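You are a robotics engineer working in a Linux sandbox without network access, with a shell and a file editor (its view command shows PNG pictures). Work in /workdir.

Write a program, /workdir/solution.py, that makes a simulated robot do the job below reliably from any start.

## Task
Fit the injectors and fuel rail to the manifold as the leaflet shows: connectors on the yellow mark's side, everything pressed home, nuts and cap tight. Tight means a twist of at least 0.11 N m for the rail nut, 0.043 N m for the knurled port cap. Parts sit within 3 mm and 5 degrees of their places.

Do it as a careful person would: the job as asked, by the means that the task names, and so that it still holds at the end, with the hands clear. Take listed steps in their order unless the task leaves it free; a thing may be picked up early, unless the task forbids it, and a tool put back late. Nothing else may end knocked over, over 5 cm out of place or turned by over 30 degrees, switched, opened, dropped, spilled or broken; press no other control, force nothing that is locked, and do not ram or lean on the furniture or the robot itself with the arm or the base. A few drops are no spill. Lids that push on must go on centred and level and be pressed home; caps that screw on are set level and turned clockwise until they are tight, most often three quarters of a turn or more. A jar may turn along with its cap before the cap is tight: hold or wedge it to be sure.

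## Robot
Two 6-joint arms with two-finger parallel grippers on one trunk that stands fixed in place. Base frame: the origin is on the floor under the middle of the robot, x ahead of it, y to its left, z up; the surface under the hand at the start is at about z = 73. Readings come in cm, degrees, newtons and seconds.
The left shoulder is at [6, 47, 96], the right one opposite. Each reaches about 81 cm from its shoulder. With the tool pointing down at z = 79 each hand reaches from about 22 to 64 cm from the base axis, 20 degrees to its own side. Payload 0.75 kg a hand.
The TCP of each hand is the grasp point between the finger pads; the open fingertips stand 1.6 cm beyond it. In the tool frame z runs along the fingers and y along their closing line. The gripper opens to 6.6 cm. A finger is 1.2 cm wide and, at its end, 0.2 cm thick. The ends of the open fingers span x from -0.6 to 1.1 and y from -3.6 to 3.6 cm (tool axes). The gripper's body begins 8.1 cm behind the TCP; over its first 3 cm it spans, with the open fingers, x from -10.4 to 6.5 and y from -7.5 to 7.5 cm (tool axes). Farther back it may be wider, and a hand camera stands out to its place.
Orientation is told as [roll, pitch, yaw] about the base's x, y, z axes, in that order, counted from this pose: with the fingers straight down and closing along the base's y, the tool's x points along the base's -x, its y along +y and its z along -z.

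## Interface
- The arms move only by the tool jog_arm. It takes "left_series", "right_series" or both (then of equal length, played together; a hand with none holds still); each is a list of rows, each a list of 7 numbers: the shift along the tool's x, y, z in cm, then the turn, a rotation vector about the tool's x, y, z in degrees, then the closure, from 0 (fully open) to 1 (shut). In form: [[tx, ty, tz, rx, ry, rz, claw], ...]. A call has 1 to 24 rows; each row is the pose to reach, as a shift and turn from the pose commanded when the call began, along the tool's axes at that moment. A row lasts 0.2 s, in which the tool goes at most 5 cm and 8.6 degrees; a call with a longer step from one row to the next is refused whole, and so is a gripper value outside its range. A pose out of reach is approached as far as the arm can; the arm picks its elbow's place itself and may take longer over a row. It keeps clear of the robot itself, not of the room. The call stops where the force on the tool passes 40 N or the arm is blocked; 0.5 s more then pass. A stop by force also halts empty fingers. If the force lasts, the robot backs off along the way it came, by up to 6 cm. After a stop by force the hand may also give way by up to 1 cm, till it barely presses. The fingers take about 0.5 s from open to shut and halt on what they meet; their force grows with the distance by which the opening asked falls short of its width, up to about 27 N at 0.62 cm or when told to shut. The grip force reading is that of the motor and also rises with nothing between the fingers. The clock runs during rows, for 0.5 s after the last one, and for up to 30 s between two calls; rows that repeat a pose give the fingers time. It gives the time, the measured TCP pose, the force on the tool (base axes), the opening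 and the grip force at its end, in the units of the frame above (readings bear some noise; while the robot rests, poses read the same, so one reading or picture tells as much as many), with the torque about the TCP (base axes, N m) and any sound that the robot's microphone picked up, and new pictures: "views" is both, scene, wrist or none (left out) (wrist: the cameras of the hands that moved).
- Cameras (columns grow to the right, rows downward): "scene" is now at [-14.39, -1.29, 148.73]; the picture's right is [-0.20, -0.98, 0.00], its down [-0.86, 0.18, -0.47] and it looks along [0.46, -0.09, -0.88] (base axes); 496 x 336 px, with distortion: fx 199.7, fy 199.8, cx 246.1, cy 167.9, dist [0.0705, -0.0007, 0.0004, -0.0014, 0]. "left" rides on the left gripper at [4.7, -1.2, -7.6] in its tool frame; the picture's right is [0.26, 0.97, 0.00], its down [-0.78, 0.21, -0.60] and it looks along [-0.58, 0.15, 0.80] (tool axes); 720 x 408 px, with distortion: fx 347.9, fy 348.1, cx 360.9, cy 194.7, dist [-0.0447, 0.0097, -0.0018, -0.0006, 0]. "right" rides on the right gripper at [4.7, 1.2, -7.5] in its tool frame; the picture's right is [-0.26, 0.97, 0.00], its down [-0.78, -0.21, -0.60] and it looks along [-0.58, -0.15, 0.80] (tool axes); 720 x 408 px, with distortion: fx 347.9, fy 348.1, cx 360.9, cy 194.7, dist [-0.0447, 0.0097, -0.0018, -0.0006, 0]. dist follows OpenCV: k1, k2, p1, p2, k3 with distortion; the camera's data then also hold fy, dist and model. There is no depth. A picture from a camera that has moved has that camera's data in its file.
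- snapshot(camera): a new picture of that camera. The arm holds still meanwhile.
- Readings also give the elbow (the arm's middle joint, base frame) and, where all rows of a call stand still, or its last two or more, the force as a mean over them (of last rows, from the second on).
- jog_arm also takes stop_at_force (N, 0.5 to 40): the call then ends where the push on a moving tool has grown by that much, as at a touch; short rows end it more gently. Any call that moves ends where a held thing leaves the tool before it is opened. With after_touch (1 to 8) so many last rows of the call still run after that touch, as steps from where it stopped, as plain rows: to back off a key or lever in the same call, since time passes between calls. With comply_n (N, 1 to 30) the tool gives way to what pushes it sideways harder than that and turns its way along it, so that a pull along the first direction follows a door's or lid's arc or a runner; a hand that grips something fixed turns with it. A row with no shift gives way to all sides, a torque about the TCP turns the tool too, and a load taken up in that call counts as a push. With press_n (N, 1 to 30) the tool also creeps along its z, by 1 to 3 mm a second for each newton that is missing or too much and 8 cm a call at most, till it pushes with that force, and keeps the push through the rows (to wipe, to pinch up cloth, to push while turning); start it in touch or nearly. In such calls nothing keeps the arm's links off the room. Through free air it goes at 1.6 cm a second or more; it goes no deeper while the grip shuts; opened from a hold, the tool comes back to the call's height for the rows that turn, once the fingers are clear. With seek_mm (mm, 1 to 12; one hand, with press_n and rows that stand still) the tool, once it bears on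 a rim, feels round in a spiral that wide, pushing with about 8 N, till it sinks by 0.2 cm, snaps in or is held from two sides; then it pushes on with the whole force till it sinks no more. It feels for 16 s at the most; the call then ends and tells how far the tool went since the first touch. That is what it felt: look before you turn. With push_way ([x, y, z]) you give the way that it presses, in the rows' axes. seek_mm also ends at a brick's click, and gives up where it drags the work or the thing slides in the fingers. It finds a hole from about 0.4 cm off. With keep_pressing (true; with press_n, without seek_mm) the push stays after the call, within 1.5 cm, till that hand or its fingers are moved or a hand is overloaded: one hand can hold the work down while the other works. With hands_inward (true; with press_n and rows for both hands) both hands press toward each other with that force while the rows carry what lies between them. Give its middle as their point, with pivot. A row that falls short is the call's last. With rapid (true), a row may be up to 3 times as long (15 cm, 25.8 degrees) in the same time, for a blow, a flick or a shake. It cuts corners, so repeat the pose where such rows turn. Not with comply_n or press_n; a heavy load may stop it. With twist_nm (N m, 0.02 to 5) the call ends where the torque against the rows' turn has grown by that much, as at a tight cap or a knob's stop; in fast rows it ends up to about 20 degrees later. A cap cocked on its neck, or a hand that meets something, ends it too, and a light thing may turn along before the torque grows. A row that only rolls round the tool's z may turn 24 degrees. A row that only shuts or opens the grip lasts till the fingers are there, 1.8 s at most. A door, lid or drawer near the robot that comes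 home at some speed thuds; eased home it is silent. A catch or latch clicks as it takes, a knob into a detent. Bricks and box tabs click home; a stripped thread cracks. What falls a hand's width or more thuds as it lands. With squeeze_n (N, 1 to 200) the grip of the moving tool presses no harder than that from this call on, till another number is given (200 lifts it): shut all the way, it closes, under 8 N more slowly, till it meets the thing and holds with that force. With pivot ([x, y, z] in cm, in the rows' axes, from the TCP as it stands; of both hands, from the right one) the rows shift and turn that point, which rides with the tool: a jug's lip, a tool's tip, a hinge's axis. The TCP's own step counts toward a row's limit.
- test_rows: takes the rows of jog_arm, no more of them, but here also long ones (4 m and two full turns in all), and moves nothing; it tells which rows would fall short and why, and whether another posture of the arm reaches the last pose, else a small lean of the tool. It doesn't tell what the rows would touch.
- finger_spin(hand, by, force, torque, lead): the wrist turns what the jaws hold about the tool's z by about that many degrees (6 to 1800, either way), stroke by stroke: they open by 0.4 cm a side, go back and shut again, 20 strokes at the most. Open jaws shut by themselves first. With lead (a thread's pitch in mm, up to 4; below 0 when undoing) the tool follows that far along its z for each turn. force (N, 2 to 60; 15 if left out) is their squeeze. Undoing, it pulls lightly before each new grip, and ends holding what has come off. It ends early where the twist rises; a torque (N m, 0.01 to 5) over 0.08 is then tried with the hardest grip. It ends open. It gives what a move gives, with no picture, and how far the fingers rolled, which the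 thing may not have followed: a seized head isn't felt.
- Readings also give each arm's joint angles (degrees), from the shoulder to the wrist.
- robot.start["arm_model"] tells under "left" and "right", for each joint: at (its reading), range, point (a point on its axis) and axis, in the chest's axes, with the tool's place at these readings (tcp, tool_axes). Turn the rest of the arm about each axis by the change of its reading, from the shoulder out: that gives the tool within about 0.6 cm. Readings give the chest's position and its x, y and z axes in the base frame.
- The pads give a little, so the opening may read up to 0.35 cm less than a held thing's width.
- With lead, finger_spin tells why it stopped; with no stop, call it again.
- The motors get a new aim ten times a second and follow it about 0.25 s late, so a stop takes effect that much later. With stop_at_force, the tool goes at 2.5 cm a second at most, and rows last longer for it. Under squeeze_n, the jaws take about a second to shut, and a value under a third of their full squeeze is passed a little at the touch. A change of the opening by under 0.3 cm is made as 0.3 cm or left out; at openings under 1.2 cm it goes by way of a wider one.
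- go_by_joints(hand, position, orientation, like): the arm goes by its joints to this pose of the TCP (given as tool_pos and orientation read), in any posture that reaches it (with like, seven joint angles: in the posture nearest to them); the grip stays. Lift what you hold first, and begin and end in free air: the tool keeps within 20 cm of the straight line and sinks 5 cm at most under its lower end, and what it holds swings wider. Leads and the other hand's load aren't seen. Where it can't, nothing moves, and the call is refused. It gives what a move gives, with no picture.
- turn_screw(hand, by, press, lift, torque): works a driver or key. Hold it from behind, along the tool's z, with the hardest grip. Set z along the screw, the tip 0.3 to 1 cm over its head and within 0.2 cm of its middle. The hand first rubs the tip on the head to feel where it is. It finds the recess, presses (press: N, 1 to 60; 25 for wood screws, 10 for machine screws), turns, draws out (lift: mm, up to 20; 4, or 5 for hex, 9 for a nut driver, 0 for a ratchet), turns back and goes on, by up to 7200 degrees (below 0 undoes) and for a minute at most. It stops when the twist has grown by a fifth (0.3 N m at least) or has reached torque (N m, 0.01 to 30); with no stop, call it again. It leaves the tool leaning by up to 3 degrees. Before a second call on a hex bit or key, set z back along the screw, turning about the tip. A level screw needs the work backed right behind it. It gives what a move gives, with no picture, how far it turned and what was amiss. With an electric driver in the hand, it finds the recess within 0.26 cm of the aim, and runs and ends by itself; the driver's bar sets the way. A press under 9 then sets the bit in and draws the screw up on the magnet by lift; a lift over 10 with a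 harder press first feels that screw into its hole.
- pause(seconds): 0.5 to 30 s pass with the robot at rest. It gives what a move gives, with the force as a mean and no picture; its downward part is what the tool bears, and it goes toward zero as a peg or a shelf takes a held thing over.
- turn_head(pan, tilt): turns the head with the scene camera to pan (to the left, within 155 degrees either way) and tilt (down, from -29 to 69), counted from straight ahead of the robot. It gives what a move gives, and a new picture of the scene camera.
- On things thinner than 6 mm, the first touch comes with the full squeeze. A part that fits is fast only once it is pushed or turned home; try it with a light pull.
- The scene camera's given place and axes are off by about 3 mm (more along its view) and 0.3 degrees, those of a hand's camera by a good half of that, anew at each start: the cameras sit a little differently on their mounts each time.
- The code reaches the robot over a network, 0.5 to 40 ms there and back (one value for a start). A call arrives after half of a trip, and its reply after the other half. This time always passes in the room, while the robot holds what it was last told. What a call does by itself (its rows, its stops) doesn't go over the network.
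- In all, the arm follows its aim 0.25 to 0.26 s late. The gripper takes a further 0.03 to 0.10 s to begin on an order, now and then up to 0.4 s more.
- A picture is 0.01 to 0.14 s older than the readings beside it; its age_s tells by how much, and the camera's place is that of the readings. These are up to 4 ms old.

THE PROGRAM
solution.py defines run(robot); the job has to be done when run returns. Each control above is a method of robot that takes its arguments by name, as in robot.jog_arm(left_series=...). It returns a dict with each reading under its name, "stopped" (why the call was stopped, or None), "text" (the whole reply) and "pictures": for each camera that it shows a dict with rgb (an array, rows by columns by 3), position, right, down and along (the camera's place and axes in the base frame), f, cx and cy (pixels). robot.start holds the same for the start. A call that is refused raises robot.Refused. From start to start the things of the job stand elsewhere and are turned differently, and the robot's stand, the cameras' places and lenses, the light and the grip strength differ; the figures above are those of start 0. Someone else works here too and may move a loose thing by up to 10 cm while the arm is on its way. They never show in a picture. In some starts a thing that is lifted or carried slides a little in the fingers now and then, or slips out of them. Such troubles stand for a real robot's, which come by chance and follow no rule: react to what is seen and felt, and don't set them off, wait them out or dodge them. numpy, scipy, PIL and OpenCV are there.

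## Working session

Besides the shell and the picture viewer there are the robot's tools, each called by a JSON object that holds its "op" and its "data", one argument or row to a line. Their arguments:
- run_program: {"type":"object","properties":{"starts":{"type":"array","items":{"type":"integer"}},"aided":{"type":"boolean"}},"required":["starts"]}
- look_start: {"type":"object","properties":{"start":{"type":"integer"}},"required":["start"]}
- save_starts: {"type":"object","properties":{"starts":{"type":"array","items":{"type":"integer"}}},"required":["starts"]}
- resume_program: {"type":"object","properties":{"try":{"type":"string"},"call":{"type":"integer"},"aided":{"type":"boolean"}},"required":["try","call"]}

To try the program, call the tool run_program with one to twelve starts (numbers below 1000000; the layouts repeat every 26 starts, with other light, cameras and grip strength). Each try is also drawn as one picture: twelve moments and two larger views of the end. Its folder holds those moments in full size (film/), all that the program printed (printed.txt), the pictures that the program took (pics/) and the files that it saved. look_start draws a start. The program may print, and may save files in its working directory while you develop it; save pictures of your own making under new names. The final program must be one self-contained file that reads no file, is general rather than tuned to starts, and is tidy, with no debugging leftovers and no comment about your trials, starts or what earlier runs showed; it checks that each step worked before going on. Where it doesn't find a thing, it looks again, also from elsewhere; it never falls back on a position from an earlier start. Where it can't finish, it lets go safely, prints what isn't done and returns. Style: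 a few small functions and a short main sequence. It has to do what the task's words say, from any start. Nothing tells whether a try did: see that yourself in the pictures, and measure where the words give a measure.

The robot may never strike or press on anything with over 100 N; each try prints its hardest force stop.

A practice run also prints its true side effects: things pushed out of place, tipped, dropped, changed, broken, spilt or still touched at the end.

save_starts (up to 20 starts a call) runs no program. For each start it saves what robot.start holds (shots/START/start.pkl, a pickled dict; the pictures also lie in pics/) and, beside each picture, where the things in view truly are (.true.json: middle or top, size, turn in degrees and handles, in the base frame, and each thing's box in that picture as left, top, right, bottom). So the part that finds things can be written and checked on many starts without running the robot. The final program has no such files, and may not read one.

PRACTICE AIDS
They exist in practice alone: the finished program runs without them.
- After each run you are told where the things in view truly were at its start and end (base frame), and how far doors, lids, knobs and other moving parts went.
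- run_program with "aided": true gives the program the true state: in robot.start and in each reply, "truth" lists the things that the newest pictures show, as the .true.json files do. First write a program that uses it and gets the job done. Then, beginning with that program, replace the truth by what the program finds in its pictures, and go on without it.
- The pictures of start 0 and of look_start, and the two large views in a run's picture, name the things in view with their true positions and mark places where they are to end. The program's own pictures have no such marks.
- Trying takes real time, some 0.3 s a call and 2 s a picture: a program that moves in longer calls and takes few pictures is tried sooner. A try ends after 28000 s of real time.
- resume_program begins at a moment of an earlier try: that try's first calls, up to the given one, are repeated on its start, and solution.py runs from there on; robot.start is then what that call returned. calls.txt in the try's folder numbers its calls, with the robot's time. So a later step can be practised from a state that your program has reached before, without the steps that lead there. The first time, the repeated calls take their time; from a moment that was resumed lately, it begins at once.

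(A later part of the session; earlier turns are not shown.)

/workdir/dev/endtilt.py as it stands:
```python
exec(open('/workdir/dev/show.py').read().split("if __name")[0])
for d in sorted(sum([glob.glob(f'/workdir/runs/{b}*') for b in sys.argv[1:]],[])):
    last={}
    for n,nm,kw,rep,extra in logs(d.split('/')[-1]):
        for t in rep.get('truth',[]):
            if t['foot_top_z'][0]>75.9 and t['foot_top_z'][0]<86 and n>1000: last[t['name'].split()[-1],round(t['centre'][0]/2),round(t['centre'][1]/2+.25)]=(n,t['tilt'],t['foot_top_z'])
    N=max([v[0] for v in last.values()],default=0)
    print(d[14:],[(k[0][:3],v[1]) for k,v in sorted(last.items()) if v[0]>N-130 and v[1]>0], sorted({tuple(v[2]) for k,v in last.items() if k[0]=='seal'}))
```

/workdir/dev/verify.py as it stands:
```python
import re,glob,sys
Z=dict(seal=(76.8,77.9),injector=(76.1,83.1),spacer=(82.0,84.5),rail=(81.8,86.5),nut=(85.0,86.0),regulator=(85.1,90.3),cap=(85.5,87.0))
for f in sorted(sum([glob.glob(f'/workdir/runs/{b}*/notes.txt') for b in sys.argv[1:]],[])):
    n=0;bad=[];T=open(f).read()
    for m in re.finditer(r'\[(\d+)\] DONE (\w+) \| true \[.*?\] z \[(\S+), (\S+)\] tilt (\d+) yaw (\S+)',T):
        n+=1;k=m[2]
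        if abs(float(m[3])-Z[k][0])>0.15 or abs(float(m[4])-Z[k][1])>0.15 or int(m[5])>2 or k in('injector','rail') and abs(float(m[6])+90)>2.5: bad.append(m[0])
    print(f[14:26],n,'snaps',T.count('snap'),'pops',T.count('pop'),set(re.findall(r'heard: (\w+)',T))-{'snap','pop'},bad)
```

{"op": "run_program", "data": {
  "starts": [85,91,99,100,102,103,79,80,81,82,83],
  "aided": true
}}

```text
start 85: the program ran to its end; ended at 2580 s after 1613 calls; force stops 0; side effects: none; picture: runs/042_start85/film.png
truly, at the start (base frame, cm): orange injector seal middle [32.2, -0.8, 73.5], turned 95.0 degrees; orange injector seal middle [56.5, 9.9, 73.5], turned 120.0 degrees; orange injector seal middle [37.9, 21.0, 73.5], turned 0.0 degrees; orange injector seal middle [32.6, 37.6, 73.5], turned 151.0 degrees; rail spacer middle [55.1, -13.7, 74.2], turned 51.0 degrees; rail spacer middle [49.9, -30.9, 74.2], turned -145.0 degrees; red fuel rail middle [30.5, -23.6, 75.3], turned -96.0 degrees; tested injector middle [43.5, 36.0, 73.9], turned -62.0 degrees; tested injector middle [62.9, 27.7, 73.9], turned -55.0 degrees; tested injector middle [30.1, 10.9, 73.9], turned 115.0 degrees; tested injector middle [29.3, 25.3, 73.9], turned -39.0 degrees; rail nut middle [41.4, -50.2, 73.5], turned -33.0 degrees; pressure regulator middle [37.1, 33.3, 75.1], turned -100.0 degrees; knurled port cap middle [40.2, -28.9, 73.8], turned 23.0 degrees; drilled board middle [48.0, 22.5, 74.2], turned -90.0 degrees
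truly, at the end (base frame, cm): orange injector seal middle [41.5, 2.0, 77.4], turned 118.0 degrees; orange injector seal middle [41.5, -6.0, 77.3], turned 107.0 degrees; orange injector seal middle [41.5, -14.0, 77.4], turned -117.0 degrees; orange injector seal middle [41.5, -22.0, 77.4], turned 118.0 degrees; rail spacer middle [45.7, -2.1, 83.3], turned 83.0 degrees; rail spacer middle [45.7, -18.0, 83.3], turned 99.0 degrees; red fuel rail middle [43.6, -9.1, 84.2], turned -90.0 degrees; tested injector middle [40.5, -14.0, 79.6], turned -90.0 degrees; tested injector middle [40.5, -22.0, 79.6], turned -90.0 degrees; tested injector middle [40.5, 2.0, 79.6], turned -90.0 degrees; tested injector middle [40.5, -6.0, 79.6], turned -90.0 degrees; rail nut middle [45.7, -18.0, 85.5], turned -140.0 degrees; rail nut middle [45.7, -2.0, 85.5], turned -37.0 degrees; pressure regulator middle [41.4, -24.3, 87.7], turned 134.0 degrees; knurled port cap middle [41.5, 4.3, 86.3], turned 35.0 degrees
Trouble: the injector slipped from the fingers
All parts are fitted.

start 91: the program ran to its end; ended at 2444 s after 1508 calls; force stops 0; side effects: none; picture: runs/042_start91/film.png
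truly, at the start (base frame, cm): orange injector seal middle [55.3, 19.0, 73.5], turned 106.0 degrees; orange injector seal middle [27.4, 0.0, 73.5], turned 120.0 degrees; orange injector seal middle [54.1, 1.4, 73.5], turned 72.0 degrees; orange injector seal middle [29.7, 6.2, 73.5], turned -22.0 degrees; rail spacer middle [35.9, -22.2, 74.2], turned -13.0 degrees; rail spacer middle [30.0, -49.9, 74.2], turned 80.0 degrees; red fuel rail middle [29.8, -24.1, 75.3], turned -90.0 degrees; tested injector middle [41.2, 9.2, 74.1], turned -64.0 degrees; tested injector middle [46.4, -8.3, 74.5], turned 94.0 degrees; tested injector middle [55.0, 26.2, 73.9], turned 90.0 degrees; tested injector middle [37.5, 12.1, 73.8], turned 78.0 degrees; rail nut middle [23.6, -32.8, 73.5], turned 21.0 degrees; rail nut middle [54.9, -29.0, 73.5], turned 99.0 degrees; pressure regulator middle [37.1, -1.3, 75.1], turned 126.0 degrees; knurled port cap middle [35.3, -49.8, 73.8], turned -116.0 degrees; drilled board middle [48.0, 7.5, 74.2], turned -90.0 degrees
truly, at the end (base frame, cm): orange injector seal middle [41.5, -21.0, 77.4], turned 173.0 degrees; orange injector seal middle [41.5, -29.0, 77.4], turned 174.0 degrees; red fuel rail middle [43.6, -24.1, 84.2], turned -90.0 degrees; tested injector middle [40.5, -21.0, 79.6], turned -90.0 degrees; tested injector middle [40.5, -13.0, 79.6], turned -90.0 degrees; tested injector middle [40.5, -37.0, 79.6], turned -91.0 degrees; tested injector middle [40.5, -29.0, 79.6], turned -91.0 degrees; pressure regulator middle [41.4, -39.3, 87.7], turned 165.0 degrees; knurled port cap middle [41.5, -10.7, 86.3], turned 162.0 degrees
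All parts are fitted.

start 99: the program ran to its end; ended at 2682 s after 1672 calls; force stops 0; side effects: none; picture: runs/042_start99/film.png
truly, at the start (base frame, cm): orange injector seal middle [43.7, 27.1, 73.5], turned 104.0 degrees; orange injector seal middle [63.6, 24.7, 73.5], turned 154.0 degrees; orange injector seal middle [59.4, 16.9, 73.5], turned 107.0 degrees; orange injector seal middle [45.9, 21.9, 73.5], turned -152.0 degrees; rail spacer middle [64.0, -16.5, 74.2], turned -43.0 degrees; rail spacer middle [35.6, -16.3, 74.2], turned -108.0 degrees; red fuel rail middle [35.5, 3.9, 75.3], turned 84.0 degrees; tested injector middle [39.4, 34.2, 73.9], turned -38.0 degrees; tested injector middle [65.0, 31.3, 73.9], turned -103.0 degrees; tested injector middle [61.2, 40.1, 73.9], turned -144.0 degrees; tested injector middle [47.3, 9.0, 73.9], turned 101.0 degrees; rail nut middle [70.4, -29.4, 73.5], turned -37.0 degrees; rail nut middle [44.0, -36.8, 73.5], turned 103.0 degrees; pressure regulator middle [59.4, 11.0, 75.1], turned 81.0 degrees; drilled board middle [53.0, 22.5, 74.2], turned -90.0 degrees
truly, at the end (base frame, cm): orange injector seal middle [46.5, 2.0, 77.3], turned 39.0 degrees; rail spacer middle [50.7, -2.0, 83.3], turned -9.0 degrees; red fuel rail middle [48.6, -9.1, 84.2], turned -90.0 degrees; tested injector middle [45.5, -14.0, 79.6], turned -91.0 degrees; tested injector middle [45.5, -22.0, 79.6], turned -90.0 degrees; tested injector middle [45.5, 2.0, 79.6], turned -91.0 degrees; pressure regulator middle [46.4, -24.3, 87.7], turned 143.0 degrees; knurled port cap middle [46.4, 4.3, 86.3], turned 150.0 degrees
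All parts are fitted.

start 100: the program ran to its end; ended at 2386 s after 1463 calls; force stops 0; side effects: none; picture: runs/042_start100/film.png
truly, at the start (base frame, cm): orange injector seal middle [33.5, 18.5, 73.5], turned -29.0 degrees; orange injector seal middle [63.7, 31.0, 73.5], turned 113.0 degrees; orange injector seal middle [36.6, 24.0, 73.5], turned -154.0 degrees; orange injector seal middle [63.0, 18.0, 73.5], turned -165.0 degrees; rail spacer middle [30.9, -27.3, 74.2], turned -131.0 degrees; rail spacer middle [41.6, -30.3, 74.2], turned 55.0 degrees; red fuel rail middle [29.5, -4.1, 75.3], turned -89.0 degrees; tested injector middle [52.2, 30.0, 77.1], turned -119.0 degrees; tested injector middle [58.5, 43.5, 73.9], turned 40.0 degrees; tested injector middle [35.5, 3.3, 73.9], turned -38.0 degrees; tested injector middle [29.1, 34.3, 73.9], turned 111.0 degrees; rail nut middle [52.3, -28.1, 73.5], turned -103.0 degrees; rail nut middle [53.0, -24.3, 73.5], turned -97.0 degrees; pressure regulator middle [43.5, 14.9, 75.1], turned -172.0 degrees; knurled port cap middle [58.6, -18.0, 73.8], turned -172.0 degrees; drilled board middle [49.6, 28.2, 74.2], turned -92.0 degrees
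truly, at the end (base frame, cm): orange injector seal middle [41.5, -1.0, 77.4], turned 50.0 degrees; orange injector seal middle [41.5, 7.0, 77.4], turned 156.0 degrees; rail spacer middle [45.7, 3.0, 83.3], turned -147.0 degrees; red fuel rail middle [43.6, -4.1, 84.2], turned -90.0 degrees; tested injector middle [40.5, 7.0, 79.6], turned -90.0 degrees; tested injector middle [40.5, -17.0, 79.6], turned -91.0 degrees; tested injector middle [40.5, -1.0, 79.6], turned -91.0 degrees; tested injector middle [40.5, -9.0, 79.6], turned -90.0 degrees; rail nut middle [45.7, 3.0, 85.5], turned -128.0 degrees; pressure regulator middle [41.5, -19.3, 87.7], turned 151.0 degrees; knurled port cap middle [41.5, 9.3, 86.3], turned 38.0 degrees
All parts are fitted.

start 102: the program ran to its end; ended at 2994 s after 1876 calls; force stops 0; side effects: none; picture: runs/042_start102/film.png
truly, at the start (base frame, cm): orange injector seal middle [54.6, 24.1, 73.5], turned 166.0 degrees; orange injector seal middle [57.5, -19.2, 73.5], turned 97.0 degrees; orange injector seal middle [25.3, -28.0, 73.5], turned 135.0 degrees; orange injector seal middle [42.7, -5.1, 73.5], turned 79.0 degrees; rail spacer middle [30.4, -48.1, 74.2], turned -50.0 degrees; rail spacer middle [43.1, -45.1, 74.2], turned -78.0 degrees; red fuel rail middle [38.1, -24.9, 75.3], turned -95.0 degrees; tested injector middle [36.9, 6.1, 73.9], turned -22.0 degrees; tested injector middle [37.6, 18.3, 73.9], turned -35.0 degrees; tested injector middle [29.2, 16.8, 73.9], turned -27.0 degrees; tested injector middle [61.8, -4.8, 73.9], turned 29.0 degrees; rail nut middle [37.1, -47.1, 73.5], turned -46.0 degrees; rail nut middle [56.7, -25.9, 73.5], turned -158.0 degrees; pressure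 regulator middle [38.5, -3.4, 75.1], turned 101.0 degrees; knurled port cap middle [45.9, -59.2, 73.8], turned -177.0 degrees; drilled board middle [48.0, 7.5, 74.2], turned -90.0 degrees
truly, at the end (base frame, cm): orange injector seal middle [41.5, -29.0, 77.3], turned -157.0 degrees; orange injector seal middle [41.5, -21.0, 77.4], turned 171.0 degrees; orange injector seal middle [41.5, -37.0, 77.3], turned 36.0 degrees; red fuel rail middle [43.6, -24.1, 84.2], turned -90.0 degrees; tested injector middle [40.5, -13.0, 79.6], turned -90.0 degrees; tested injector middle [40.5, -37.0, 79.6], turned -92.0 degrees; tested injector middle [40.5, -29.0, 79.6], turned -91.0 degrees; tested injector middle [40.5, -21.0, 79.6], turned -89.0 degrees; pressure regulator middle [41.5, -39.3, 87.7], turned 127.0 degrees; knurled port cap middle [41.4, -10.7, 86.3], turned -104.0 degrees
Trouble: no loose seal was found
Trouble: no loose seal was found
Trouble: no loose seal was found
Trouble: no loose seal was found
Trouble: no loose seal was found
All parts are fitted.

start 103: the program ran to its end; ended at 2783 s after 1755 calls; force stops 0; side effects: none; picture: runs/042_start103/film.png
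truly, at the start (base frame, cm): orange injector seal middle [36.3, 12.3, 73.5], turned -123.0 degrees; orange injector seal middle [51.3, 15.5, 73.5], turned -29.0 degrees; orange injector seal middle [44.7, -8.0, 73.5], turned -129.0 degrees; rail spacer middle [70.6, -29.4, 74.2], turned -72.0 degrees; rail spacer middle [35.8, -20.4, 74.2], turned -43.0 degrees; red fuel rail middle [44.0, -33.1, 75.3], turned -87.0 degrees; tested injector middle [45.5, 16.7, 73.9], turned -29.0 degrees; tested injector middle [65.0, 26.5, 73.9], turned -133.0 degrees; tested injector middle [67.3, 37.3, 73.9], turned 88.0 degrees; tested injector middle [42.9, 35.7, 73.9], turned -45.0 degrees; rail nut middle [66.4, -30.2, 73.5], turned 70.0 degrees; rail nut middle [36.5, -27.6, 73.5], turned 18.0 degrees; pressure regulator middle [43.2, 15.5, 75.1], turned 37.0 degrees; knurled port cap middle [50.8, -36.7, 73.8], turned 19.0 degrees; drilled board middle [58.0, 22.5, 74.2], turned -90.0 degrees
truly, at the end (base frame, cm): orange injector seal middle [51.5, -14.1, 77.4], turned 145.0 degrees; orange injector seal middle [51.5, -6.0, 77.3], turned 19.0 degrees; orange injector seal middle [51.5, 2.0, 77.4], turned -159.0 degrees; rail spacer middle [55.7, -2.0, 83.3], turned 51.0 degrees; red fuel rail middle [53.6, -9.1, 84.2], turned -90.0 degrees; tested injector middle [50.5, 2.0, 79.6], turned -91.0 degrees; tested injector middle [50.5, -6.0, 79.6], turned -91.0 degrees; tested injector middle [50.5, -22.0, 79.6], turned -89.0 degrees; tested injector middle [50.5, -14.0, 79.6], turned -91.0 degrees; rail nut middle [55.7, -2.0, 85.5], turned 115.0 degrees; pressure regulator middle [51.5, -24.3, 87.7], turned -112.0 degrees; knurled port cap middle [51.5, 4.3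, 86.3], turned -6.0 degrees
Trouble: the injector slipped from the fingers
Trouble: the regulator slipped from the fingers
All parts are fitted.

start 79: the program ran to its end; ended at 2543 s after 1607 calls; force stops 0; side effects: none; picture: runs/042_start79/film.png
truly, at the start (base frame, cm): orange injector seal middle [31.7, 22.5, 73.5], turned -142.0 degrees; orange injector seal middle [37.0, 18.9, 73.5], turned -4.0 degrees; orange injector seal middle [62.6, 33.9, 73.5], turned 52.0 degrees; orange injector seal middle [43.2, 47.0, 73.5], turned 120.0 degrees; rail spacer middle [50.8, -35.3, 74.2], turned -143.0 degrees; rail spacer middle [31.6, -24.3, 74.2], turned 178.0 degrees; red fuel rail middle [35.0, -1.1, 75.3], turned 92.0 degrees; tested injector middle [39.2, 35.0, 73.9], turned -4.0 degrees; tested injector middle [62.7, 8.9, 73.9], turned 54.0 degrees; tested injector middle [68.9, 29.7, 73.9], turned -175.0 degrees; tested injector middle [62.7, 20.3, 73.9], turned 89.0 degrees; rail nut middle [45.5, -24.8, 73.5], turned 132.0 degrees; rail nut middle [47.7, -30.7, 73.5], turned 147.0 degrees; pressure regulator middle [45.2, 45.5, 75.1], turned 127.0 degrees; knurled port cap middle [45.9, -18.5, 73.8], turned 14.0 degrees; drilled board middle [53.0, 32.5, 74.2], turned -90.0 degrees
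truly, at the end (base frame, cm): orange injector seal middle [46.5, 12.0, 77.3], turned 121.0 degrees; red fuel rail middle [48.6, 0.9, 84.2], turned -90.0 degrees; tested injector middle [45.5, 12.0, 79.6], turned -90.0 degrees; tested injector middle [45.5, 4.0, 79.6], turned -90.0 degrees; tested injector middle [45.5, -12.0, 79.6], turned -90.0 degrees; tested injector middle [45.5, -4.0, 79.6], turned -89.0 degrees; pressure regulator middle [46.4, -14.3, 87.7], turned 114.0 degrees; knurled port cap middle [46.5, 14.3, 86.3], turned -146.0 degrees
Trouble: the cap does not catch its thread
All parts are fitted.

start 80: the program ran to its end; ended at 2537 s after 1583 calls; force stops 0; side effects: none; picture: runs/042_start80/film.png
truly, at the start (base frame, cm): orange injector seal middle [31.0, 11.5, 73.5], turned -48.0 degrees; orange injector seal middle [62.4, 20.4, 73.5], turned -122.0 degrees; orange injector seal middle [72.8, 34.7, 73.5], turned -98.0 degrees; orange injector seal middle [43.1, 20.9, 73.5], turned 72.0 degrees; rail spacer middle [66.8, -27.3, 74.2], turned 27.0 degrees; rail spacer middle [45.1, -35.8, 74.2], turned -26.0 degrees; red fuel rail middle [38.4, -13.0, 75.3], turned -68.0 degrees; tested injector middle [36.2, 18.2, 73.9], turned -110.0 degrees; tested injector middle [43.4, 28.6, 73.9], turned 34.0 degrees; tested injector middle [62.1, 12.7, 73.9], turned 85.0 degrees; tested injector middle [40.5, 42.8, 73.9], turned -175.0 degrees; rail nut middle [61.3, -29.2, 73.5], turned 34.0 degrees; rail nut middle [33.4, -38.8, 73.5], turned 131.0 degrees; pressure regulator middle [62.2, -5.2, 75.1], turned -178.0 degrees; knurled port cap middle [38.5, -36.1, 73.8], turned 151.0 degrees; drilled board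 middle [53.0, 27.5, 74.2], turned -90.0 degrees
truly, at the end (base frame, cm): orange injector seal middle [46.5, -1.0, 77.4], turned 111.0 degrees; orange injector seal middle [46.5, 7.0, 77.4], turned -9.0 degrees; rail spacer middle [50.7, 3.0, 83.3], turned 49.0 degrees; red fuel rail middle [48.6, -4.1, 84.2], turned -90.0 degrees; tested injector middle [45.5, 7.0, 79.6], turned -90.0 degrees; tested injector middle [45.5, -9.0, 79.6], turned -92.0 degrees; tested injector middle [45.5, -1.0, 79.6], turned -91.0 degrees; tested injector middle [45.5, -17.0, 79.6], turned -91.0 degrees; rail nut middle [50.7, 3.0, 85.5], turned 112.0 degrees; pressure regulator middle [46.5, -19.3, 87.7], turned 180.0 degrees; knurled port cap middle [46.5, 9.3, 86.3], turned -40.0 degrees
All parts are fitted.

start 81: the program ran to its end; ended at 2466 s after 1535 calls; force stops 0; side effects: none; picture: runs/042_start81/film.png
truly, at the start (base frame, cm): orange injector seal middle [31.4, 4.4, 73.5], turned -171.0 degrees; orange injector seal middle [34.4, -4.7, 73.5], turned -1.0 degrees; orange injector seal middle [28.8, 28.5, 73.5], turned -100.0 degrees; orange injector seal middle [28.2, 12.1, 73.5], turned 79.0 degrees; rail spacer middle [33.8, -47.4, 74.2], turned -21.0 degrees; rail spacer middle [51.0, -40.5, 74.2], turned -138.0 degrees; red fuel rail middle [26.7, -15.4, 75.3], turned -95.0 degrees; tested injector middle [42.1, 24.1, 73.9], turned 134.0 degrees; tested injector middle [64.5, 33.3, 73.9], turned -85.0 degrees; tested injector middle [55.7, -13.2, 73.9], turned -7.0 degrees; tested injector middle [53.4, 38.7, 73.9], turned -54.0 degrees; rail nut middle [37.8, -37.7, 73.5], turned 157.0 degrees; rail nut middle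 [34.7, -12.4, 73.5], turned 120.0 degrees; pressure regulator middle [56.5, -24.5, 75.1], turned 79.0 degrees; knurled port cap middle [27.7, -44.8, 73.8], turned -61.0 degrees; drilled board middle [48.0, 17.5, 74.2], turned -90.0 degrees
truly, at the end (base frame, cm): orange injector seal middle [41.5, -27.0, 77.3], turned 45.0 degrees; orange injector seal middle [41.5, -19.1, 77.4], turned 19.0 degrees; red fuel rail middle [43.6, -14.1, 84.2], turned -90.0 degrees; tested injector middle [40.5, -11.0, 79.6], turned -89.0 degrees; tested injector middle [40.5, -19.0, 79.6], turned -90.0 degrees; tested injector middle [40.5, -3.0, 79.6], turned -92.0 degrees; tested injector middle [40.5, -27.0, 79.6], turned -90.0 degrees; pressure regulator middle [41.5, -29.3, 87.7], turned -165.0 degrees; knurled port cap middle [41.5, -0.7, 86.3], turned -35.0 degrees
Trouble: the seal is no longer where it was
All parts are fitted.

start 82: the program ran to its end; ended at 2504 s after 1555 calls; force stops 0; side effects: none; picture: runs/042_start82/film.png
truly, at the start (base frame, cm): orange injector seal middle [70.4, 20.3, 73.5], turned -49.0 degrees; orange injector seal middle [28.3, 37.3, 73.5], turned -31.0 degrees; orange injector seal middle [56.1, 33.5, 73.5], turned -63.0 degrees; orange injector seal middle [36.9, 37.3, 73.5], turned 31.0 degrees; rail spacer middle [23.8, -17.1, 74.2], turned -42.0 degrees; rail spacer middle [28.4, -35.4, 74.2], turned 46.0 degrees; red fuel rail middle [30.4, 5.1, 75.3], turned 75.0 degrees; tested injector middle [40.3, 43.8, 73.9], turned -76.0 degrees; tested injector middle [55.0, 42.9, 73.9], turned 160.0 degrees; tested injector middle [36.4, 27.4, 73.9], turned -145.0 degrees; tested injector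 middle [47.6, 9.9, 74.7], turned 88.0 degrees; rail nut middle [41.2, -41.3, 73.5], turned -67.0 degrees; rail nut middle [28.4, -27.8, 73.5], turned -111.0 degrees; pressure regulator middle [43.4, 16.9, 75.1], turned 113.0 degrees; knurled port cap middle [34.6, -36.7, 73.8], turned -164.0 degrees; drilled board middle [48.8, 26.5, 74.2], turned -89.0 degrees
truly, at the end (base frame, cm): orange injector seal middle [41.5, -1.0, 77.4], turned -39.0 degrees; orange injector seal middle [41.5, 7.0, 77.4], turned -141.0 degrees; rail spacer middle [45.7, 3.0, 83.3], turned 110.0 degrees; red fuel rail middle [43.6, -4.1, 84.2], turned -90.0 degrees; tested injector middle [40.5, -9.0, 79.6], turned -90.0 degrees; tested injector middle [40.5, -17.0, 79.6], turned -90.0 degrees; tested injector middle [40.5, 7.0, 79.6], turned -90.0 degrees; tested injector middle [40.5, -1.0, 79.6], turned -91.0 degrees; rail nut middle [45.7, 3.0, 85.5], turned 155.0 degrees; pressure regulator middle [41.4, -19.3, 87.7], turned 131.0 degrees; knurled port cap middle [41.5, 9.3, 86.3], turned -147.0 degrees
All parts are fitted.

start 83: the program ran to its end; ended at 3209 s after 2031 calls; force stops 0; side effects: none; picture: runs/042_start83/film.png
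truly, at the start (base frame, cm): orange injector seal middle [42.4, 23.6, 73.5], turned 44.0 degrees; orange injector seal middle [71.9, 30.9, 73.5], turned 177.0 degrees; orange injector seal middle [54.3, 40.6, 73.5], turned 4.0 degrees; orange injector seal middle [51.3, 34.4, 73.5], turned 105.0 degrees; rail spacer middle [53.7, -25.3, 74.2], turned 88.0 degrees; rail spacer middle [72.1, -22.0, 74.2], turned 13.0 degrees; red fuel rail middle [43.2, -17.9, 75.3], turned -97.0 degrees; tested injector middle [46.3, 16.7, 73.9], turned -165.0 degrees; tested injector middle [45.8, 30.7, 73.9], turned 163.0 degrees; tested injector middle [56.6, 28.7, 73.9], turned -129.0 degrees; tested injector middle [44.3, 40.1, 73.9], turned -48.0 degrees; rail nut middle [50.3, -42.3, 73.5], turned -105.0 degrees; rail nut middle [62.7, -23.1, 73.5], turned -167.0 degrees; pressure regulator middle [67.9, 18.3, 75.1], turned 0.0 degrees; knurled port cap middle [67.8, -24.2, 73.8], turned -154.0 degrees; drilled board middle [63.0, 32.5, 74.2], turned -90.0 degrees
truly, at the end (base frame, cm): orange injector seal middle [56.5, 12.0, 77.4], turned 168.0 degrees; red fuel rail middle [58.7, 0.9, 84.2], turned -90.0 degrees; tested injector middle [55.5, 4.0, 79.6], turned -89.0 degrees; tested injector middle [55.5, 12.0, 79.6], turned -90.0 degrees; tested injector middle [55.5, -4.0, 79.6], turned -91.0 degrees; tested injector middle [55.5, -12.0, 79.6], turned -89.0 degrees; pressure regulator middle [56.5, -14.3, 87.7], turned 180.0 degrees; knurled port cap middle [56.6, 14.3, 86.3], turned -88.0 degrees
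Trouble: the fingers missed the nut
Trouble: the fingers missed the nut
All parts are fitted.
```

```bash
cd /workdir && python3 dev/verify.py 042 2>&1 | tail -40; python3 dev/endtilt.py 042 | tail -14; grep -c "travel room" runs/042_*/printed.txt; cp -r src dev/src_042
```

```text
042_start100 15 snaps 5 pops 0 set() []
042_start102 15 snaps 5 pops 0 set() []
042_start103 15 snaps 5 pops 0 set() []
042_start79/ 15 snaps 5 pops 0 set() ['[405] DONE seal | true [46.5, -12.0] z [76.8, 78.2] tilt 7 yaw 108']
042_start80/ 15 snaps 5 pops 0 set() ['[239] DONE seal | true [46.5, -1.0] z [76.8, 78.0] tilt 3 yaw 111']
042_start81/ 15 snaps 5 pops 0 set() []
042_start82/ 15 snaps 5 pops 0 set() []
042_start83/ 15 snaps 5 pops 0 set() []
042_start85/ 15 snaps 5 pops 0 set() ['[434] DONE seal | true [41.5, -22.0] z [76.8, 78.0] tilt 3 yaw 118']
042_start91/ 15 snaps 5 pops 0 set() []
042_start99/ 15 snaps 5 pops 0 set() ['[392] DONE seal | true [46.5, -14.0] z [76.8, 78.1] tilt 5 yaw 39']
042_start100 [('cap', 1), ('cap', 1)] [(76.8, 77.9)]
042_start102 [('cap', 1)] [(76.8, 77.9)]
042_start103 [] [(76.8, 77.9)]
042_start79 [('cap', 2), ('sea', 1)] [(76.8, 77.9)]
042_start80 [] [(76.8, 77.9)]
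042_start81 [('cap', 2), ('sea', 1)] [(76.8, 77.9)]
042_start82 [('cap', 1)] [(76.8, 77.9)]
042_start83 [('cap', 1)] [(76.8, 77.9)]
042_start85 [('sea', 1), ('sea', 1)] [(76.8, 77.9)]
042_start91 [('cap', 1), ('sea', 1)] [(76.8, 77.9)]
042_start99 [('sea', 1)] [(76.8, 77.9)]
runs/042_start100/printed.txt:0
runs/042_start102/printed.txt:0
runs/042_start103/printed.txt:0
runs/042_start79/printed.txt:0
runs/042_start80/printed.txt:0
runs/042_start81/printed.txt:0
runs/042_start82/printed.txt:0
runs/042_start83/printed.txt:0
runs/042_start85/printed.txt:0
runs/042_start91/printed.txt:0
runs/042_start99/printed.txt:0
```

```bash
cd /workdir && cat src/f_bench* src/g_plan* src/i_steps*
```

```text
# ---------------------------------------------------------------- getting to know the bench

class Bench:
    """The robot, its arms and all that it knows to be on the table."""

    def __init__(self, robot):
        self.robot, self.things, self.sounds = robot, [base_plate()], []
        self.arms = [Arm(robot, side, self.things, self.sounds) for side in ("left", "right")]
        self.table = None       # the bounds of the table top
        self.busy = None        # the arm that is over the table
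        self.work = None        # the part that is being fitted

    def all(self, kind):
        return [thing for thing in self.things if thing.kind is kind]

    def others(self, thing):
        return [other for other in self.things if other is not thing]

    @property
    def manifold(self):
        return self.all(MANIFOLD)[0]

    @property
    def has_snapped(self):
        """Whether the part that is being fitted was heard to snap home, and not to pop out since."""
        heard = " ".join(self.sounds)
        return heard.rfind("snap") > heard.rfind("pop")

    def inset(self, points):
        """How far each point lies inside the table's edge."""
        return np.minimum(points[..., :2] - self.table[0], self.table[1] - points[..., :2]).min(-1)

    def use(self, arm):
        """Only one arm is over the table at a time."""
        if self.busy not in (None, arm):
            self.busy.park()
        self.busy = arm
        return arm

    def overview(self):
        """Find the big things with the head's camera."""
        for arm in self.arms:
            arm.park()
        for pan, tilt in ((0, 50), (-12, 44), (12, 56)):
            views = [View(self.robot.turn_head(pan=pan, tilt=tilt)["pictures"]["scene"])]
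            T, match = find_manifold(views)
            if match > 0.56:
                self.things.append(Thing(MANIFOLD, T, True))
                self.things.append(Thing(LEAFLET, find_leaflet(views, self.manifold), True))
                note("overview", T[:3, 3], match, self.things[-1].pose[:3, 3])
                self.table = find_table(views[0])
                return
        raise Trouble("the manifold was not found")

    def calibrate(self, arm):
        """Look at the manifold in many postures, to learn where the hand truly is."""
        self.use(arm)
        targets = carry(self.manifold.pose, grid((2,), (0, 6 * arm.sign), (4,)).T)
        postures = arm.joints(np.concatenate([arm.viewpoints(target, 30, 6) for target in targets]))
        q = postures * (1, 1, 1, 1.5, 1.5, 0.7)
        novelty, views = 1000 - apart(q, np.median(q, 0)), []
        for _ in range(18):
            k = novelty.argmax()
            novelty = np.minimum(novelty, apart(q, q[k]))
            for view in arm.views_from(arm.forward(postures[k], arm.errors)):
                if not views:
                    arm.fit_mount([arm.snap()])
                arm.sight(view, self.manifold)
                views.append(view)
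            if len(arm.sightings) == 9:
                break
        else:
            raise Trouble(f"the {arm.side} camera does not make out the manifold")
        note(arm.side, len(views), arm.errors[:12])
        for view in views:
            view.pose = arm.forward(view.q, arm.errors) @ arm.mount
        return views

    def scan(self, arm):
        """Pictures that show this arm's half of the table twice over."""
        self.use(arm)
        cells = grid(np.arange(23, 78, 3), np.arange(0, 62, 3) * arm.sign, (TABLE + 1,)).T
        cells = cells[(apart(cells[:, :2], arm.shoulder[:2]) < 78) & (self.inset(cells) > -4)]
        cells = RANDOM.permutation(cells[clearance(self.things, cells[:, None], np.zeros(1)) > 0.5])
        poses = np.concatenate([arm.viewpoints(cell, 34) for cell in cells[::9]])
        eyes = carry(poses, arm.mount[None, :3, 3])
        sights = arm.camera.sees(carry(inv(poses), cells)) & (apart(cells, eyes) < 50) & (unit(eyes - cells) @ UP > 0.5)
        views, counts = [], np.zeros(len(cells))
        for _ in range(12):
            gains = sights @ np.select([counts == 0, counts == 1], [1, 0.4])
            k = gains.argmax()
            if gains[k] < 5:
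                break
            for view in arm.views_from(poses[k]):
                views.append(view)
                counts += sights[k] & ~hidden(cells, view.eye, self.things)
            sights[apart(poses[:, :3, 3], poses[k, :3, 3]) < 6] = False
        return views

    def survey(self):
        self.overview()
        views = [view for arm in self.arms for view in self.calibrate(arm) + self.scan(arm)]
        for kind in LOOSE:
            find(kind, views, self.things)

    def look(self, point, distance, thing=None, count=2):
        """Close pictures of a point, and of the thing there, from different sides and by the nearest arm."""
        for arm in sorted(self.arms, key=lambda a: apart(a.shoulder, point) - 12 * (a is self.busy)):
            poses = arm.viewpoints(point, distance)
            eyes = carry(poses, arm.mount[:3, 3])
            clear = np.array([not hidden(point[None], eye, self.others(thing), 0.4)[0] for eye in eyes], bool)
            if clear.sum() > 3 or len(poses) > 20:
                break
        else:
            return self.look(point, distance + 5, thing, count) if distance < 40 else []
        self.use(arm)
        rays, views = unit(eyes - point), []
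        cost = 100 * (1 - rays[:, 2]) + 200 * ~clear
        if thing:
            cost -= 300 * arm.camera.sees(carry(inv(poses) @ thing.pose, thing.shape.probes)).mean(1)
        for _ in range(count):
            k = (cost + 0.3 * np.abs(arm.joints(poses) - arm.q).max(1)).argmin()
            views += arm.views_from(poses[k])
            cost += 300 * np.maximum(0.6 - apart(rays, rays[k]), 0)
        return views

    def inspect(self, thing):
        """Look closely at a loose thing to learn its pose; tells whether it is there."""
        kind, fits = thing.kind, []
        views = self.look(thing.middle, 14 + 0.5 * kind.size, thing)
        while len(fits) < 3 and all(score < 0.3 for _, score in fits):
            fits.append(locate(kind, views, carry(thing.pose, kind.patch.mean(0)), self.others(thing)))
        T, score = max(fits, key=score_of)
        if score > 0.19:
            thing.pose = T
        note("inspect", kind.name, np.array([f[1] for f in fits]), T[:3, 3], tilt_of(T), tell(thing))
        return score > 0.19

    def seek(self, kind, near):
        """A loose thing of this kind; one that is not where it was is sought nearby, then all over the table."""
        views, mistakes = [], []
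        for _ in range(5):
            if all(thing.fitted for thing in self.all(kind)):
                views = views or [view for arm in self.arms for view in self.scan(arm)]
                find(kind, views, self.things, mistakes[1:])
            loose = [thing for thing in self.all(kind) if not thing.fitted]
            if not loose:
                break
            thing = min(loose, key=lambda t: (t.setbacks, t is not self.work, apart(t.middle, near)))
            if self.inspect(thing):
                return thing
            self.things.remove(thing)
            find(kind, self.look(np.r_[thing.middle[:2], TABLE + 1], 30, count=3), self.things, mistakes)
            mistakes.append(thing)
        raise Trouble(f"no loose {kind.name} was found")


# ---------------------------------------------------------------- choosing arm and grip

SPINS = rz(np.arange(0, -360, -15))


@dataclass
class Move:
    arm: Arm
    width: float
    source: np.ndarray      # the thing's pose now; a round thing may count as turned about its axis
    grip: np.ndarray
    target: np.ndarray
    is_last: bool = True


def cheapest(costs, complaint):
    if np.isinf(costs.min()):
        raise Trouble(complaint)
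    return np.unravel_index(costs.argmin(), costs.shape)


def efforts(arms, thing, poses, grips, count=0):
    """The effort for each pose of the thing, each arm and each grip; after setbacks, chance has a say."""
    costs = np.empty(poses.shape[:-2] + (len(arms), len(grips)))
    for (a, arm), width in product(enumerate(arms), set(grips.width)):
        alike = grips.width == width
        costs[..., a, alike] = arm.stroke_effort(poses[..., None, :, :] @ grips.pose[alike], width + SLACK, [thing], count)
    return costs + grips.risk + RANDOM.uniform(0, 0.3 * thing.setbacks, costs.shape)


def odd_grips(arms, thing, poses):
    """The easiest of many grips that pinch a thing askew, for where square ones lack room or reach."""
    def easiest(grips, count):
        return grips[np.argsort(efforts(arms, thing, poses, grips).min((0, 1)))[:count]]

    holds = []
    for _ in range(20):
        grips = thing.kind.grips[RANDOM.integers(len(thing.kind.grips), size=6000 // len(poses))]
        change = twist(RANDOM.uniform(-1, 1, (len(grips), 6)) * (32, 8, 32, 0.1, 0, 0.1), (PAD_X, 0, 1.1))
        grips.pose, grips.risk, grips.is_spare = grips.pose @ change, 8.5 * (1 - change[:, 1, 1]), True
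        holds.append(easiest(grips, 50))
    return easiest(thing.kind.keeping_clear(holds), 30)


def stopovers(bench, thing, rests):
    """Free places where the thing could be put down on the table."""
    kind, n = thing.kind, 1500
    places = RANDOM.uniform((25, -45, 0), (60, 45, 0), (n, 3)) * RANDOM.choice([(1, 1, 1), (1, 0.3, 1)], n)
    poses = at(places) @ kind.strewn(n, rests)
    points = carry(poses, kind.shape.probes)
    free = clearance(bench.others(thing), points * (1, 1, 0) + (TABLE + 1.5) * UP, np.zeros(1), floor=-99) > 2.4
    may_roll = kind.is_round & (tilt_of(poses) > 10)
    return poses[free & (bench.inset(points).min(1) > 2.5 + 6 * may_roll)][:60 if kind.is_round else 150]


def is_cramped(arms, thing, obstacle):
    """Whether this further obstacle would leave no good way to take the thing."""
    grips, poses = thing.kind.grips, thing.pose @ SPINS
    tools = (poses[:, None] @ grips.pose)[efforts(arms, thing, poses, grips).min(1) < 4]
    points, radii = hand_balls(grips.width[0] + SLACK)
    return not len(tools) or clearance([obstacle], carry(tools, points), radii, floor=-99).max() < 1


def plan(bench, thing, seat, stroke=0, by_table=False):
    """The next move that brings the thing to its seat, by way of the table if need be.

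    From the seat, the hand is to have room for a clockwise stroke of so many degrees.
    """
    def least(poses, count=0, extra=0.0):
        """For each row of poses, each arm and each grip: the least effort, and the pose that has it."""
        costs = efforts(arms, thing, poses, grips, count) + np.reshape(extra, (-1, 1, 1))
        return costs.min(1), costs.argmin(1)

    arms, kind, grips = bench.arms, thing.kind, thing.kind.grips
    spins = SPINS if kind.is_round else EYE[None]
    ways = spins if kind is RAIL else SPINS
    to_turn = np.sqrt(np.abs(yaw_of(ways))) / 10 * (kind is INJECTOR)
    here, there = (thing.pose @ spins)[None], (seat @ ways)[None]
    if least(here)[0].min() > 2 and kind is not RAIL:
        grips = np.concatenate([grips, odd_grips(arms, thing, here[0])]).view(np.recarray)
    (take, take_as), (put, put_as) = least(here), least(there, stroke // 15, to_turn)
    sight = grips.pose[:, 2, :3] @ unit(arms[0].mount[:3, 3] - (PAD_X, 0, 1.2))
    slant = 1 + grips.pose[:, 2, 2] + 5 * np.abs(sight - (0.9 if kind is INJECTOR else 1))
    put = np.where(grips.is_spare, np.inf, put + slant * (2 if stroke else 1))
    if by_table or (take + put).min() > put.min() + 3:
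        stops = stopovers(bench, thing, kind.rests[:2])[:, None] @ spins[::2]
        (costs, costs_as), onward = least(stops), put[0]
        for _ in range(3):
            values = 3 + (costs + onward).min((1, 2), initial=30 if by_table else np.inf)[:, None, None]
            onward = np.minimum(put[0], (costs + values).min(0, initial=np.inf))
        put, put_as, there = np.r_[put, costs + values], np.r_[put_as, costs_as], [*there, *stops]
        put[0] = np.inf if by_table else put[0]
    k, a, g = cheapest(take + put, f"there is no way to get hold of the {kind.name}")
    note("plan", kind.name, arms[a].side, "direct" if k == 0 else "relay", "cost", take[0, a, g], put[k, a, g], "pitch", 180 - tilt_of(grips.pose[g]), "top", bool(grips.pose[g][2, 0] > 0), "hold", f"w{grips.width[g]:.2f}s{grips.risk[g]:.1f}")
    source, target = here[0, take_as[0, a, g]], there[k][put_as[k, a, g]]
    return Move(arms[a], grips.width[g], source, grips.pose[g], target, k == 0)


def rolling(T):
    """The poses through which a fallen rail rolls on the table, nearly a quarter turn toward upright."""
    poses = T[..., None, :, :] @ ry(np.arange(0, 81, 5))
    heights = poses[..., 2:3, 3] - carry(poses, RAIL.shape.corners)[..., 2].min(-1, keepdims=True)
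    shifts = heights * UP + np.radians(5) * np.cumsum(heights, -2) * np.cross(poses[..., :3, 1], UP)
    return at(shifts - shifts[..., :1, :]) @ poses


def plan_roll(bench, rail):
    """The move that rolls a fallen rail by a bracket, or else one that takes it to where there is room for that."""
    arms, grips = bench.arms, RAIL.keeping_clear(BRACKETS)
    stops = np.r_[[rail.pose], stopovers(bench, rail, ry((-90, 180)))]
    paths = rolling(stops)[:, ::4]
    points = carry(paths, rail.shape.probes).reshape(len(stops), -1, 3)
    free = np.minimum(clearance(bench.others(rail), points, np.zeros(1), floor=-99), bench.inset(points).min(1)) > 0.6
    onward = np.where(free, efforts(arms, rail, paths[:, -1], RAIL.grips).min((1, 2)) / 4, np.inf)
    total = efforts(arms, rail, paths, grips).max(1) + onward[:, None, None]
    is_ready = total[0].min() < 3
    if not is_ready:
        grips = RAIL.grips
        costs = efforts(arms, rail, stops, grips)
        total = costs[0] + costs + 3 * total.min((1, 2), keepdims=True)
    k, a, g = cheapest(total[:1] if is_ready else total, "there is no room to set the rail upright")
    note("plan roll", arms[a].side, is_ready, total[k, a, g], tilt_of(rail.pose), tilt_of(stops[k]))
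    return Move(arms[a], grips.width[g], rail.pose, grips.pose[g], stops[k], is_ready)


def plan_aside(bench, arm):
    """A pose on the table in which the held thing can be put down, at rest if the grip allows it."""
    hanging = turn(rotation_of(DOWN @ inv(arm.grip)))
    for rests in (arm.held.kind.rests[:1], arm.held.kind.rests[:2], [hanging]):
        spins = SPINS if arm.held.kind.is_round else EYE
        stops = (stopovers(bench, arm.held, rests)[:, None] @ spins).reshape(-1, 4, 4)
        costs = arm.effort(stops @ arm.grip, arm.opening + SLACK, [arm.held])
        if np.any(costs < 5):
            return stops[(costs + 0.02 * apart(stops[:, :3, 3], arm.held.middle)).argmin()]
    raise Trouble(f"there is no room to put down the {arm.held.kind.name}")


def plan_stroke(bench, thing, angle):
    """A grip from which an upright thing can be turned by this angle or a good part of it, and that part."""
    grips = thing.kind.holds[0]
    grips = grips[(grips.pose[:, 2, 2] < -0.65) & (np.abs(grips.pose[:, 1, 1]) > 0.99)]
    poses = at(thing.pose[:3, 3]) @ SPINS[::-1 if angle > 0 else 1]
    extra = 0.5 * (1 + grips.pose[:, 2, 2]) + [[0.1 * (arm is not bench.busy)] for arm in bench.arms]
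    for count in range(min(8, int(abs(angle) / 15) + 1), 0, -1):
        costs = efforts(bench.arms, thing, poses, grips, count) + extra
        if costs.min() < 0.5 + 3 / count:
            k, a, g = np.unravel_index(costs.argmin(), costs.shape)
            note("plan stroke", bench.arms[a].side, costs.min(), 180 - tilt_of(grips.pose[g]), count)
            move = Move(bench.arms[a], grips.width[g], thing.pose, inv(thing.pose) @ poses[k] @ grips.pose[g], thing.pose)
            return move, np.clip(angle, -15 * count, 15 * count)
    raise Trouble(f"no hand has room to turn the {thing.kind.name}")


# ---------------------------------------------------------------- the steps of the leaflet

@dataclass
class Step:
    kind: Kind
    seats: np.ndarray       # in the manifold's frame
    entry: float            # the height over the seat at which the part meets it
    caught: float           # the height below which it has surely found its way in
    depth: float            # the height to which it goes without force
    place: Callable
    fasten: Callable = None


RAIL_SEAT = at(0, 0, [8.8])
STEPS = (
    Step(SEAL, lifted(3.77, PORTS), 0.56, 0.75, 0.46, insert, press_seal),
    Step(INJECTOR, lifted(3.1, PORTS), 1.75, 1.05, 0.45, insert, press_injector),
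    Step(SPACER, lifted(POST_TOP, STUDS), STUD_TOP - POST_TOP, 3.8, 0.3, insert),
    Step(RAIL, RAIL_SEAT, 1.65, 1.1, 0.4, insert, press_rail),
    Step(NUT, RAIL_SEAT @ lifted(RAIL_TOP, STUDS), 1.15, 1.0, 0.66, start_thread,
         partial(screw_down, pitch=0.125, torque=0.13)),
    Step(REGULATOR, RAIL_SEAT @ at(0, -RAIL_END, RAIL_TOP), 1.3, 0.85, 0.5, insert, snap_in),
    Step(CAP, RAIL_SEAT @ at(0, RAIL_END, 3.7), 1.0, 0.8, 0.3, start_thread,
         partial(screw_down, pitch=0.1, torque=0.05)),
)


def recover(bench, step, seat):
    """After trouble: empty the hand, and find out what became of the part."""
    free_hand(bench)
    if bench.work:
        bench.work.setbacks += 1
        if apart(bench.work.pose[:2, 3], seat[:2, 3]) < 2:
            with suppress(Trouble):
                check_seat(bench, step, bench.work, seat)


def fit(bench, step, seat):
    """Put a part on its seat, unless it is there already, and fasten it."""
    if not (bench.work and bench.work.fitted):
        bench.sounds.clear()
        step.place(bench, step, seat)
    if step.fasten:
        step.fasten(bench, step, bench.work, seat)
    check_seat(bench, step, bench.work, seat)
    if step.kind is INJECTOR and abs(yaw_of(inv(seat) @ bench.work.pose)) > 3.5:
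        raise Trouble("the injector has turned as it went home")
    bench.work.pose = seat
    note("DONE", step.kind.name, tell(bench.work))


def clear_the_way(bench, step, seat):
    """Move those parts for a late step that the fitted rail would put out of reach."""
    rail = Thing(RAIL, bench.manifold.pose @ RAIL_SEAT[0], True)
    for thing in bench.all(step.kind):
        if thing is bench.work or is_cramped(bench.arms, thing, rail):
            bench.work = thing
            thing = bench.work = bench.seek(step.kind, thing.middle)
        if is_cramped(bench.arms, thing, rail):
            move = plan(bench, thing, seat, by_table=True)
            pick_up(bench, thing, move)
            lay(move.arm, move.target)


def persist(bench, action, step, seat):
    """Carry out an action, picking up again after trouble; tells whether it worked."""
    bench.work = None
    for attempt in range(10):
        try:
            if attempt:
                recover(bench, step, seat)
            action(bench, step, seat)
            return True
        except (Trouble, bench.robot.Refused) as trouble:
            print(f"Trouble: {trouble}")
            note("TROUBLE", trouble)
    return False


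def assemble(bench):
    bench.survey()
    for step in STEPS[4:]:
        persist(bench, clear_the_way, step, bench.manifold.pose @ step.seats[0])
    for step in STEPS:
        for seat in sorted(bench.manifold.pose @ step.seats, key=lambda T: abs(T[1, 3])):
            if not persist(bench, fit, step, seat):
                return
            yield step.kind.name


def leave(bench):
    """Put down what is still held, and take the hand away."""
    for _ in range(3):
        with suppress(Trouble, bench.robot.Refused):
            free_hand(bench)
            return bench.busy.park()


def run(robot):
    bench, undone = Bench(robot), [step.kind.name for step in STEPS for _ in step.seats]
    try:
        for name in assemble(bench):
            undone.remove(name)
    except (Trouble, robot.Refused) as trouble:
        print(f"Trouble: {trouble}")
    if bench.busy:
        leave(bench)
    print("Not fitted: " + ", ".join(undone) if undone else "All parts are fitted.")
```

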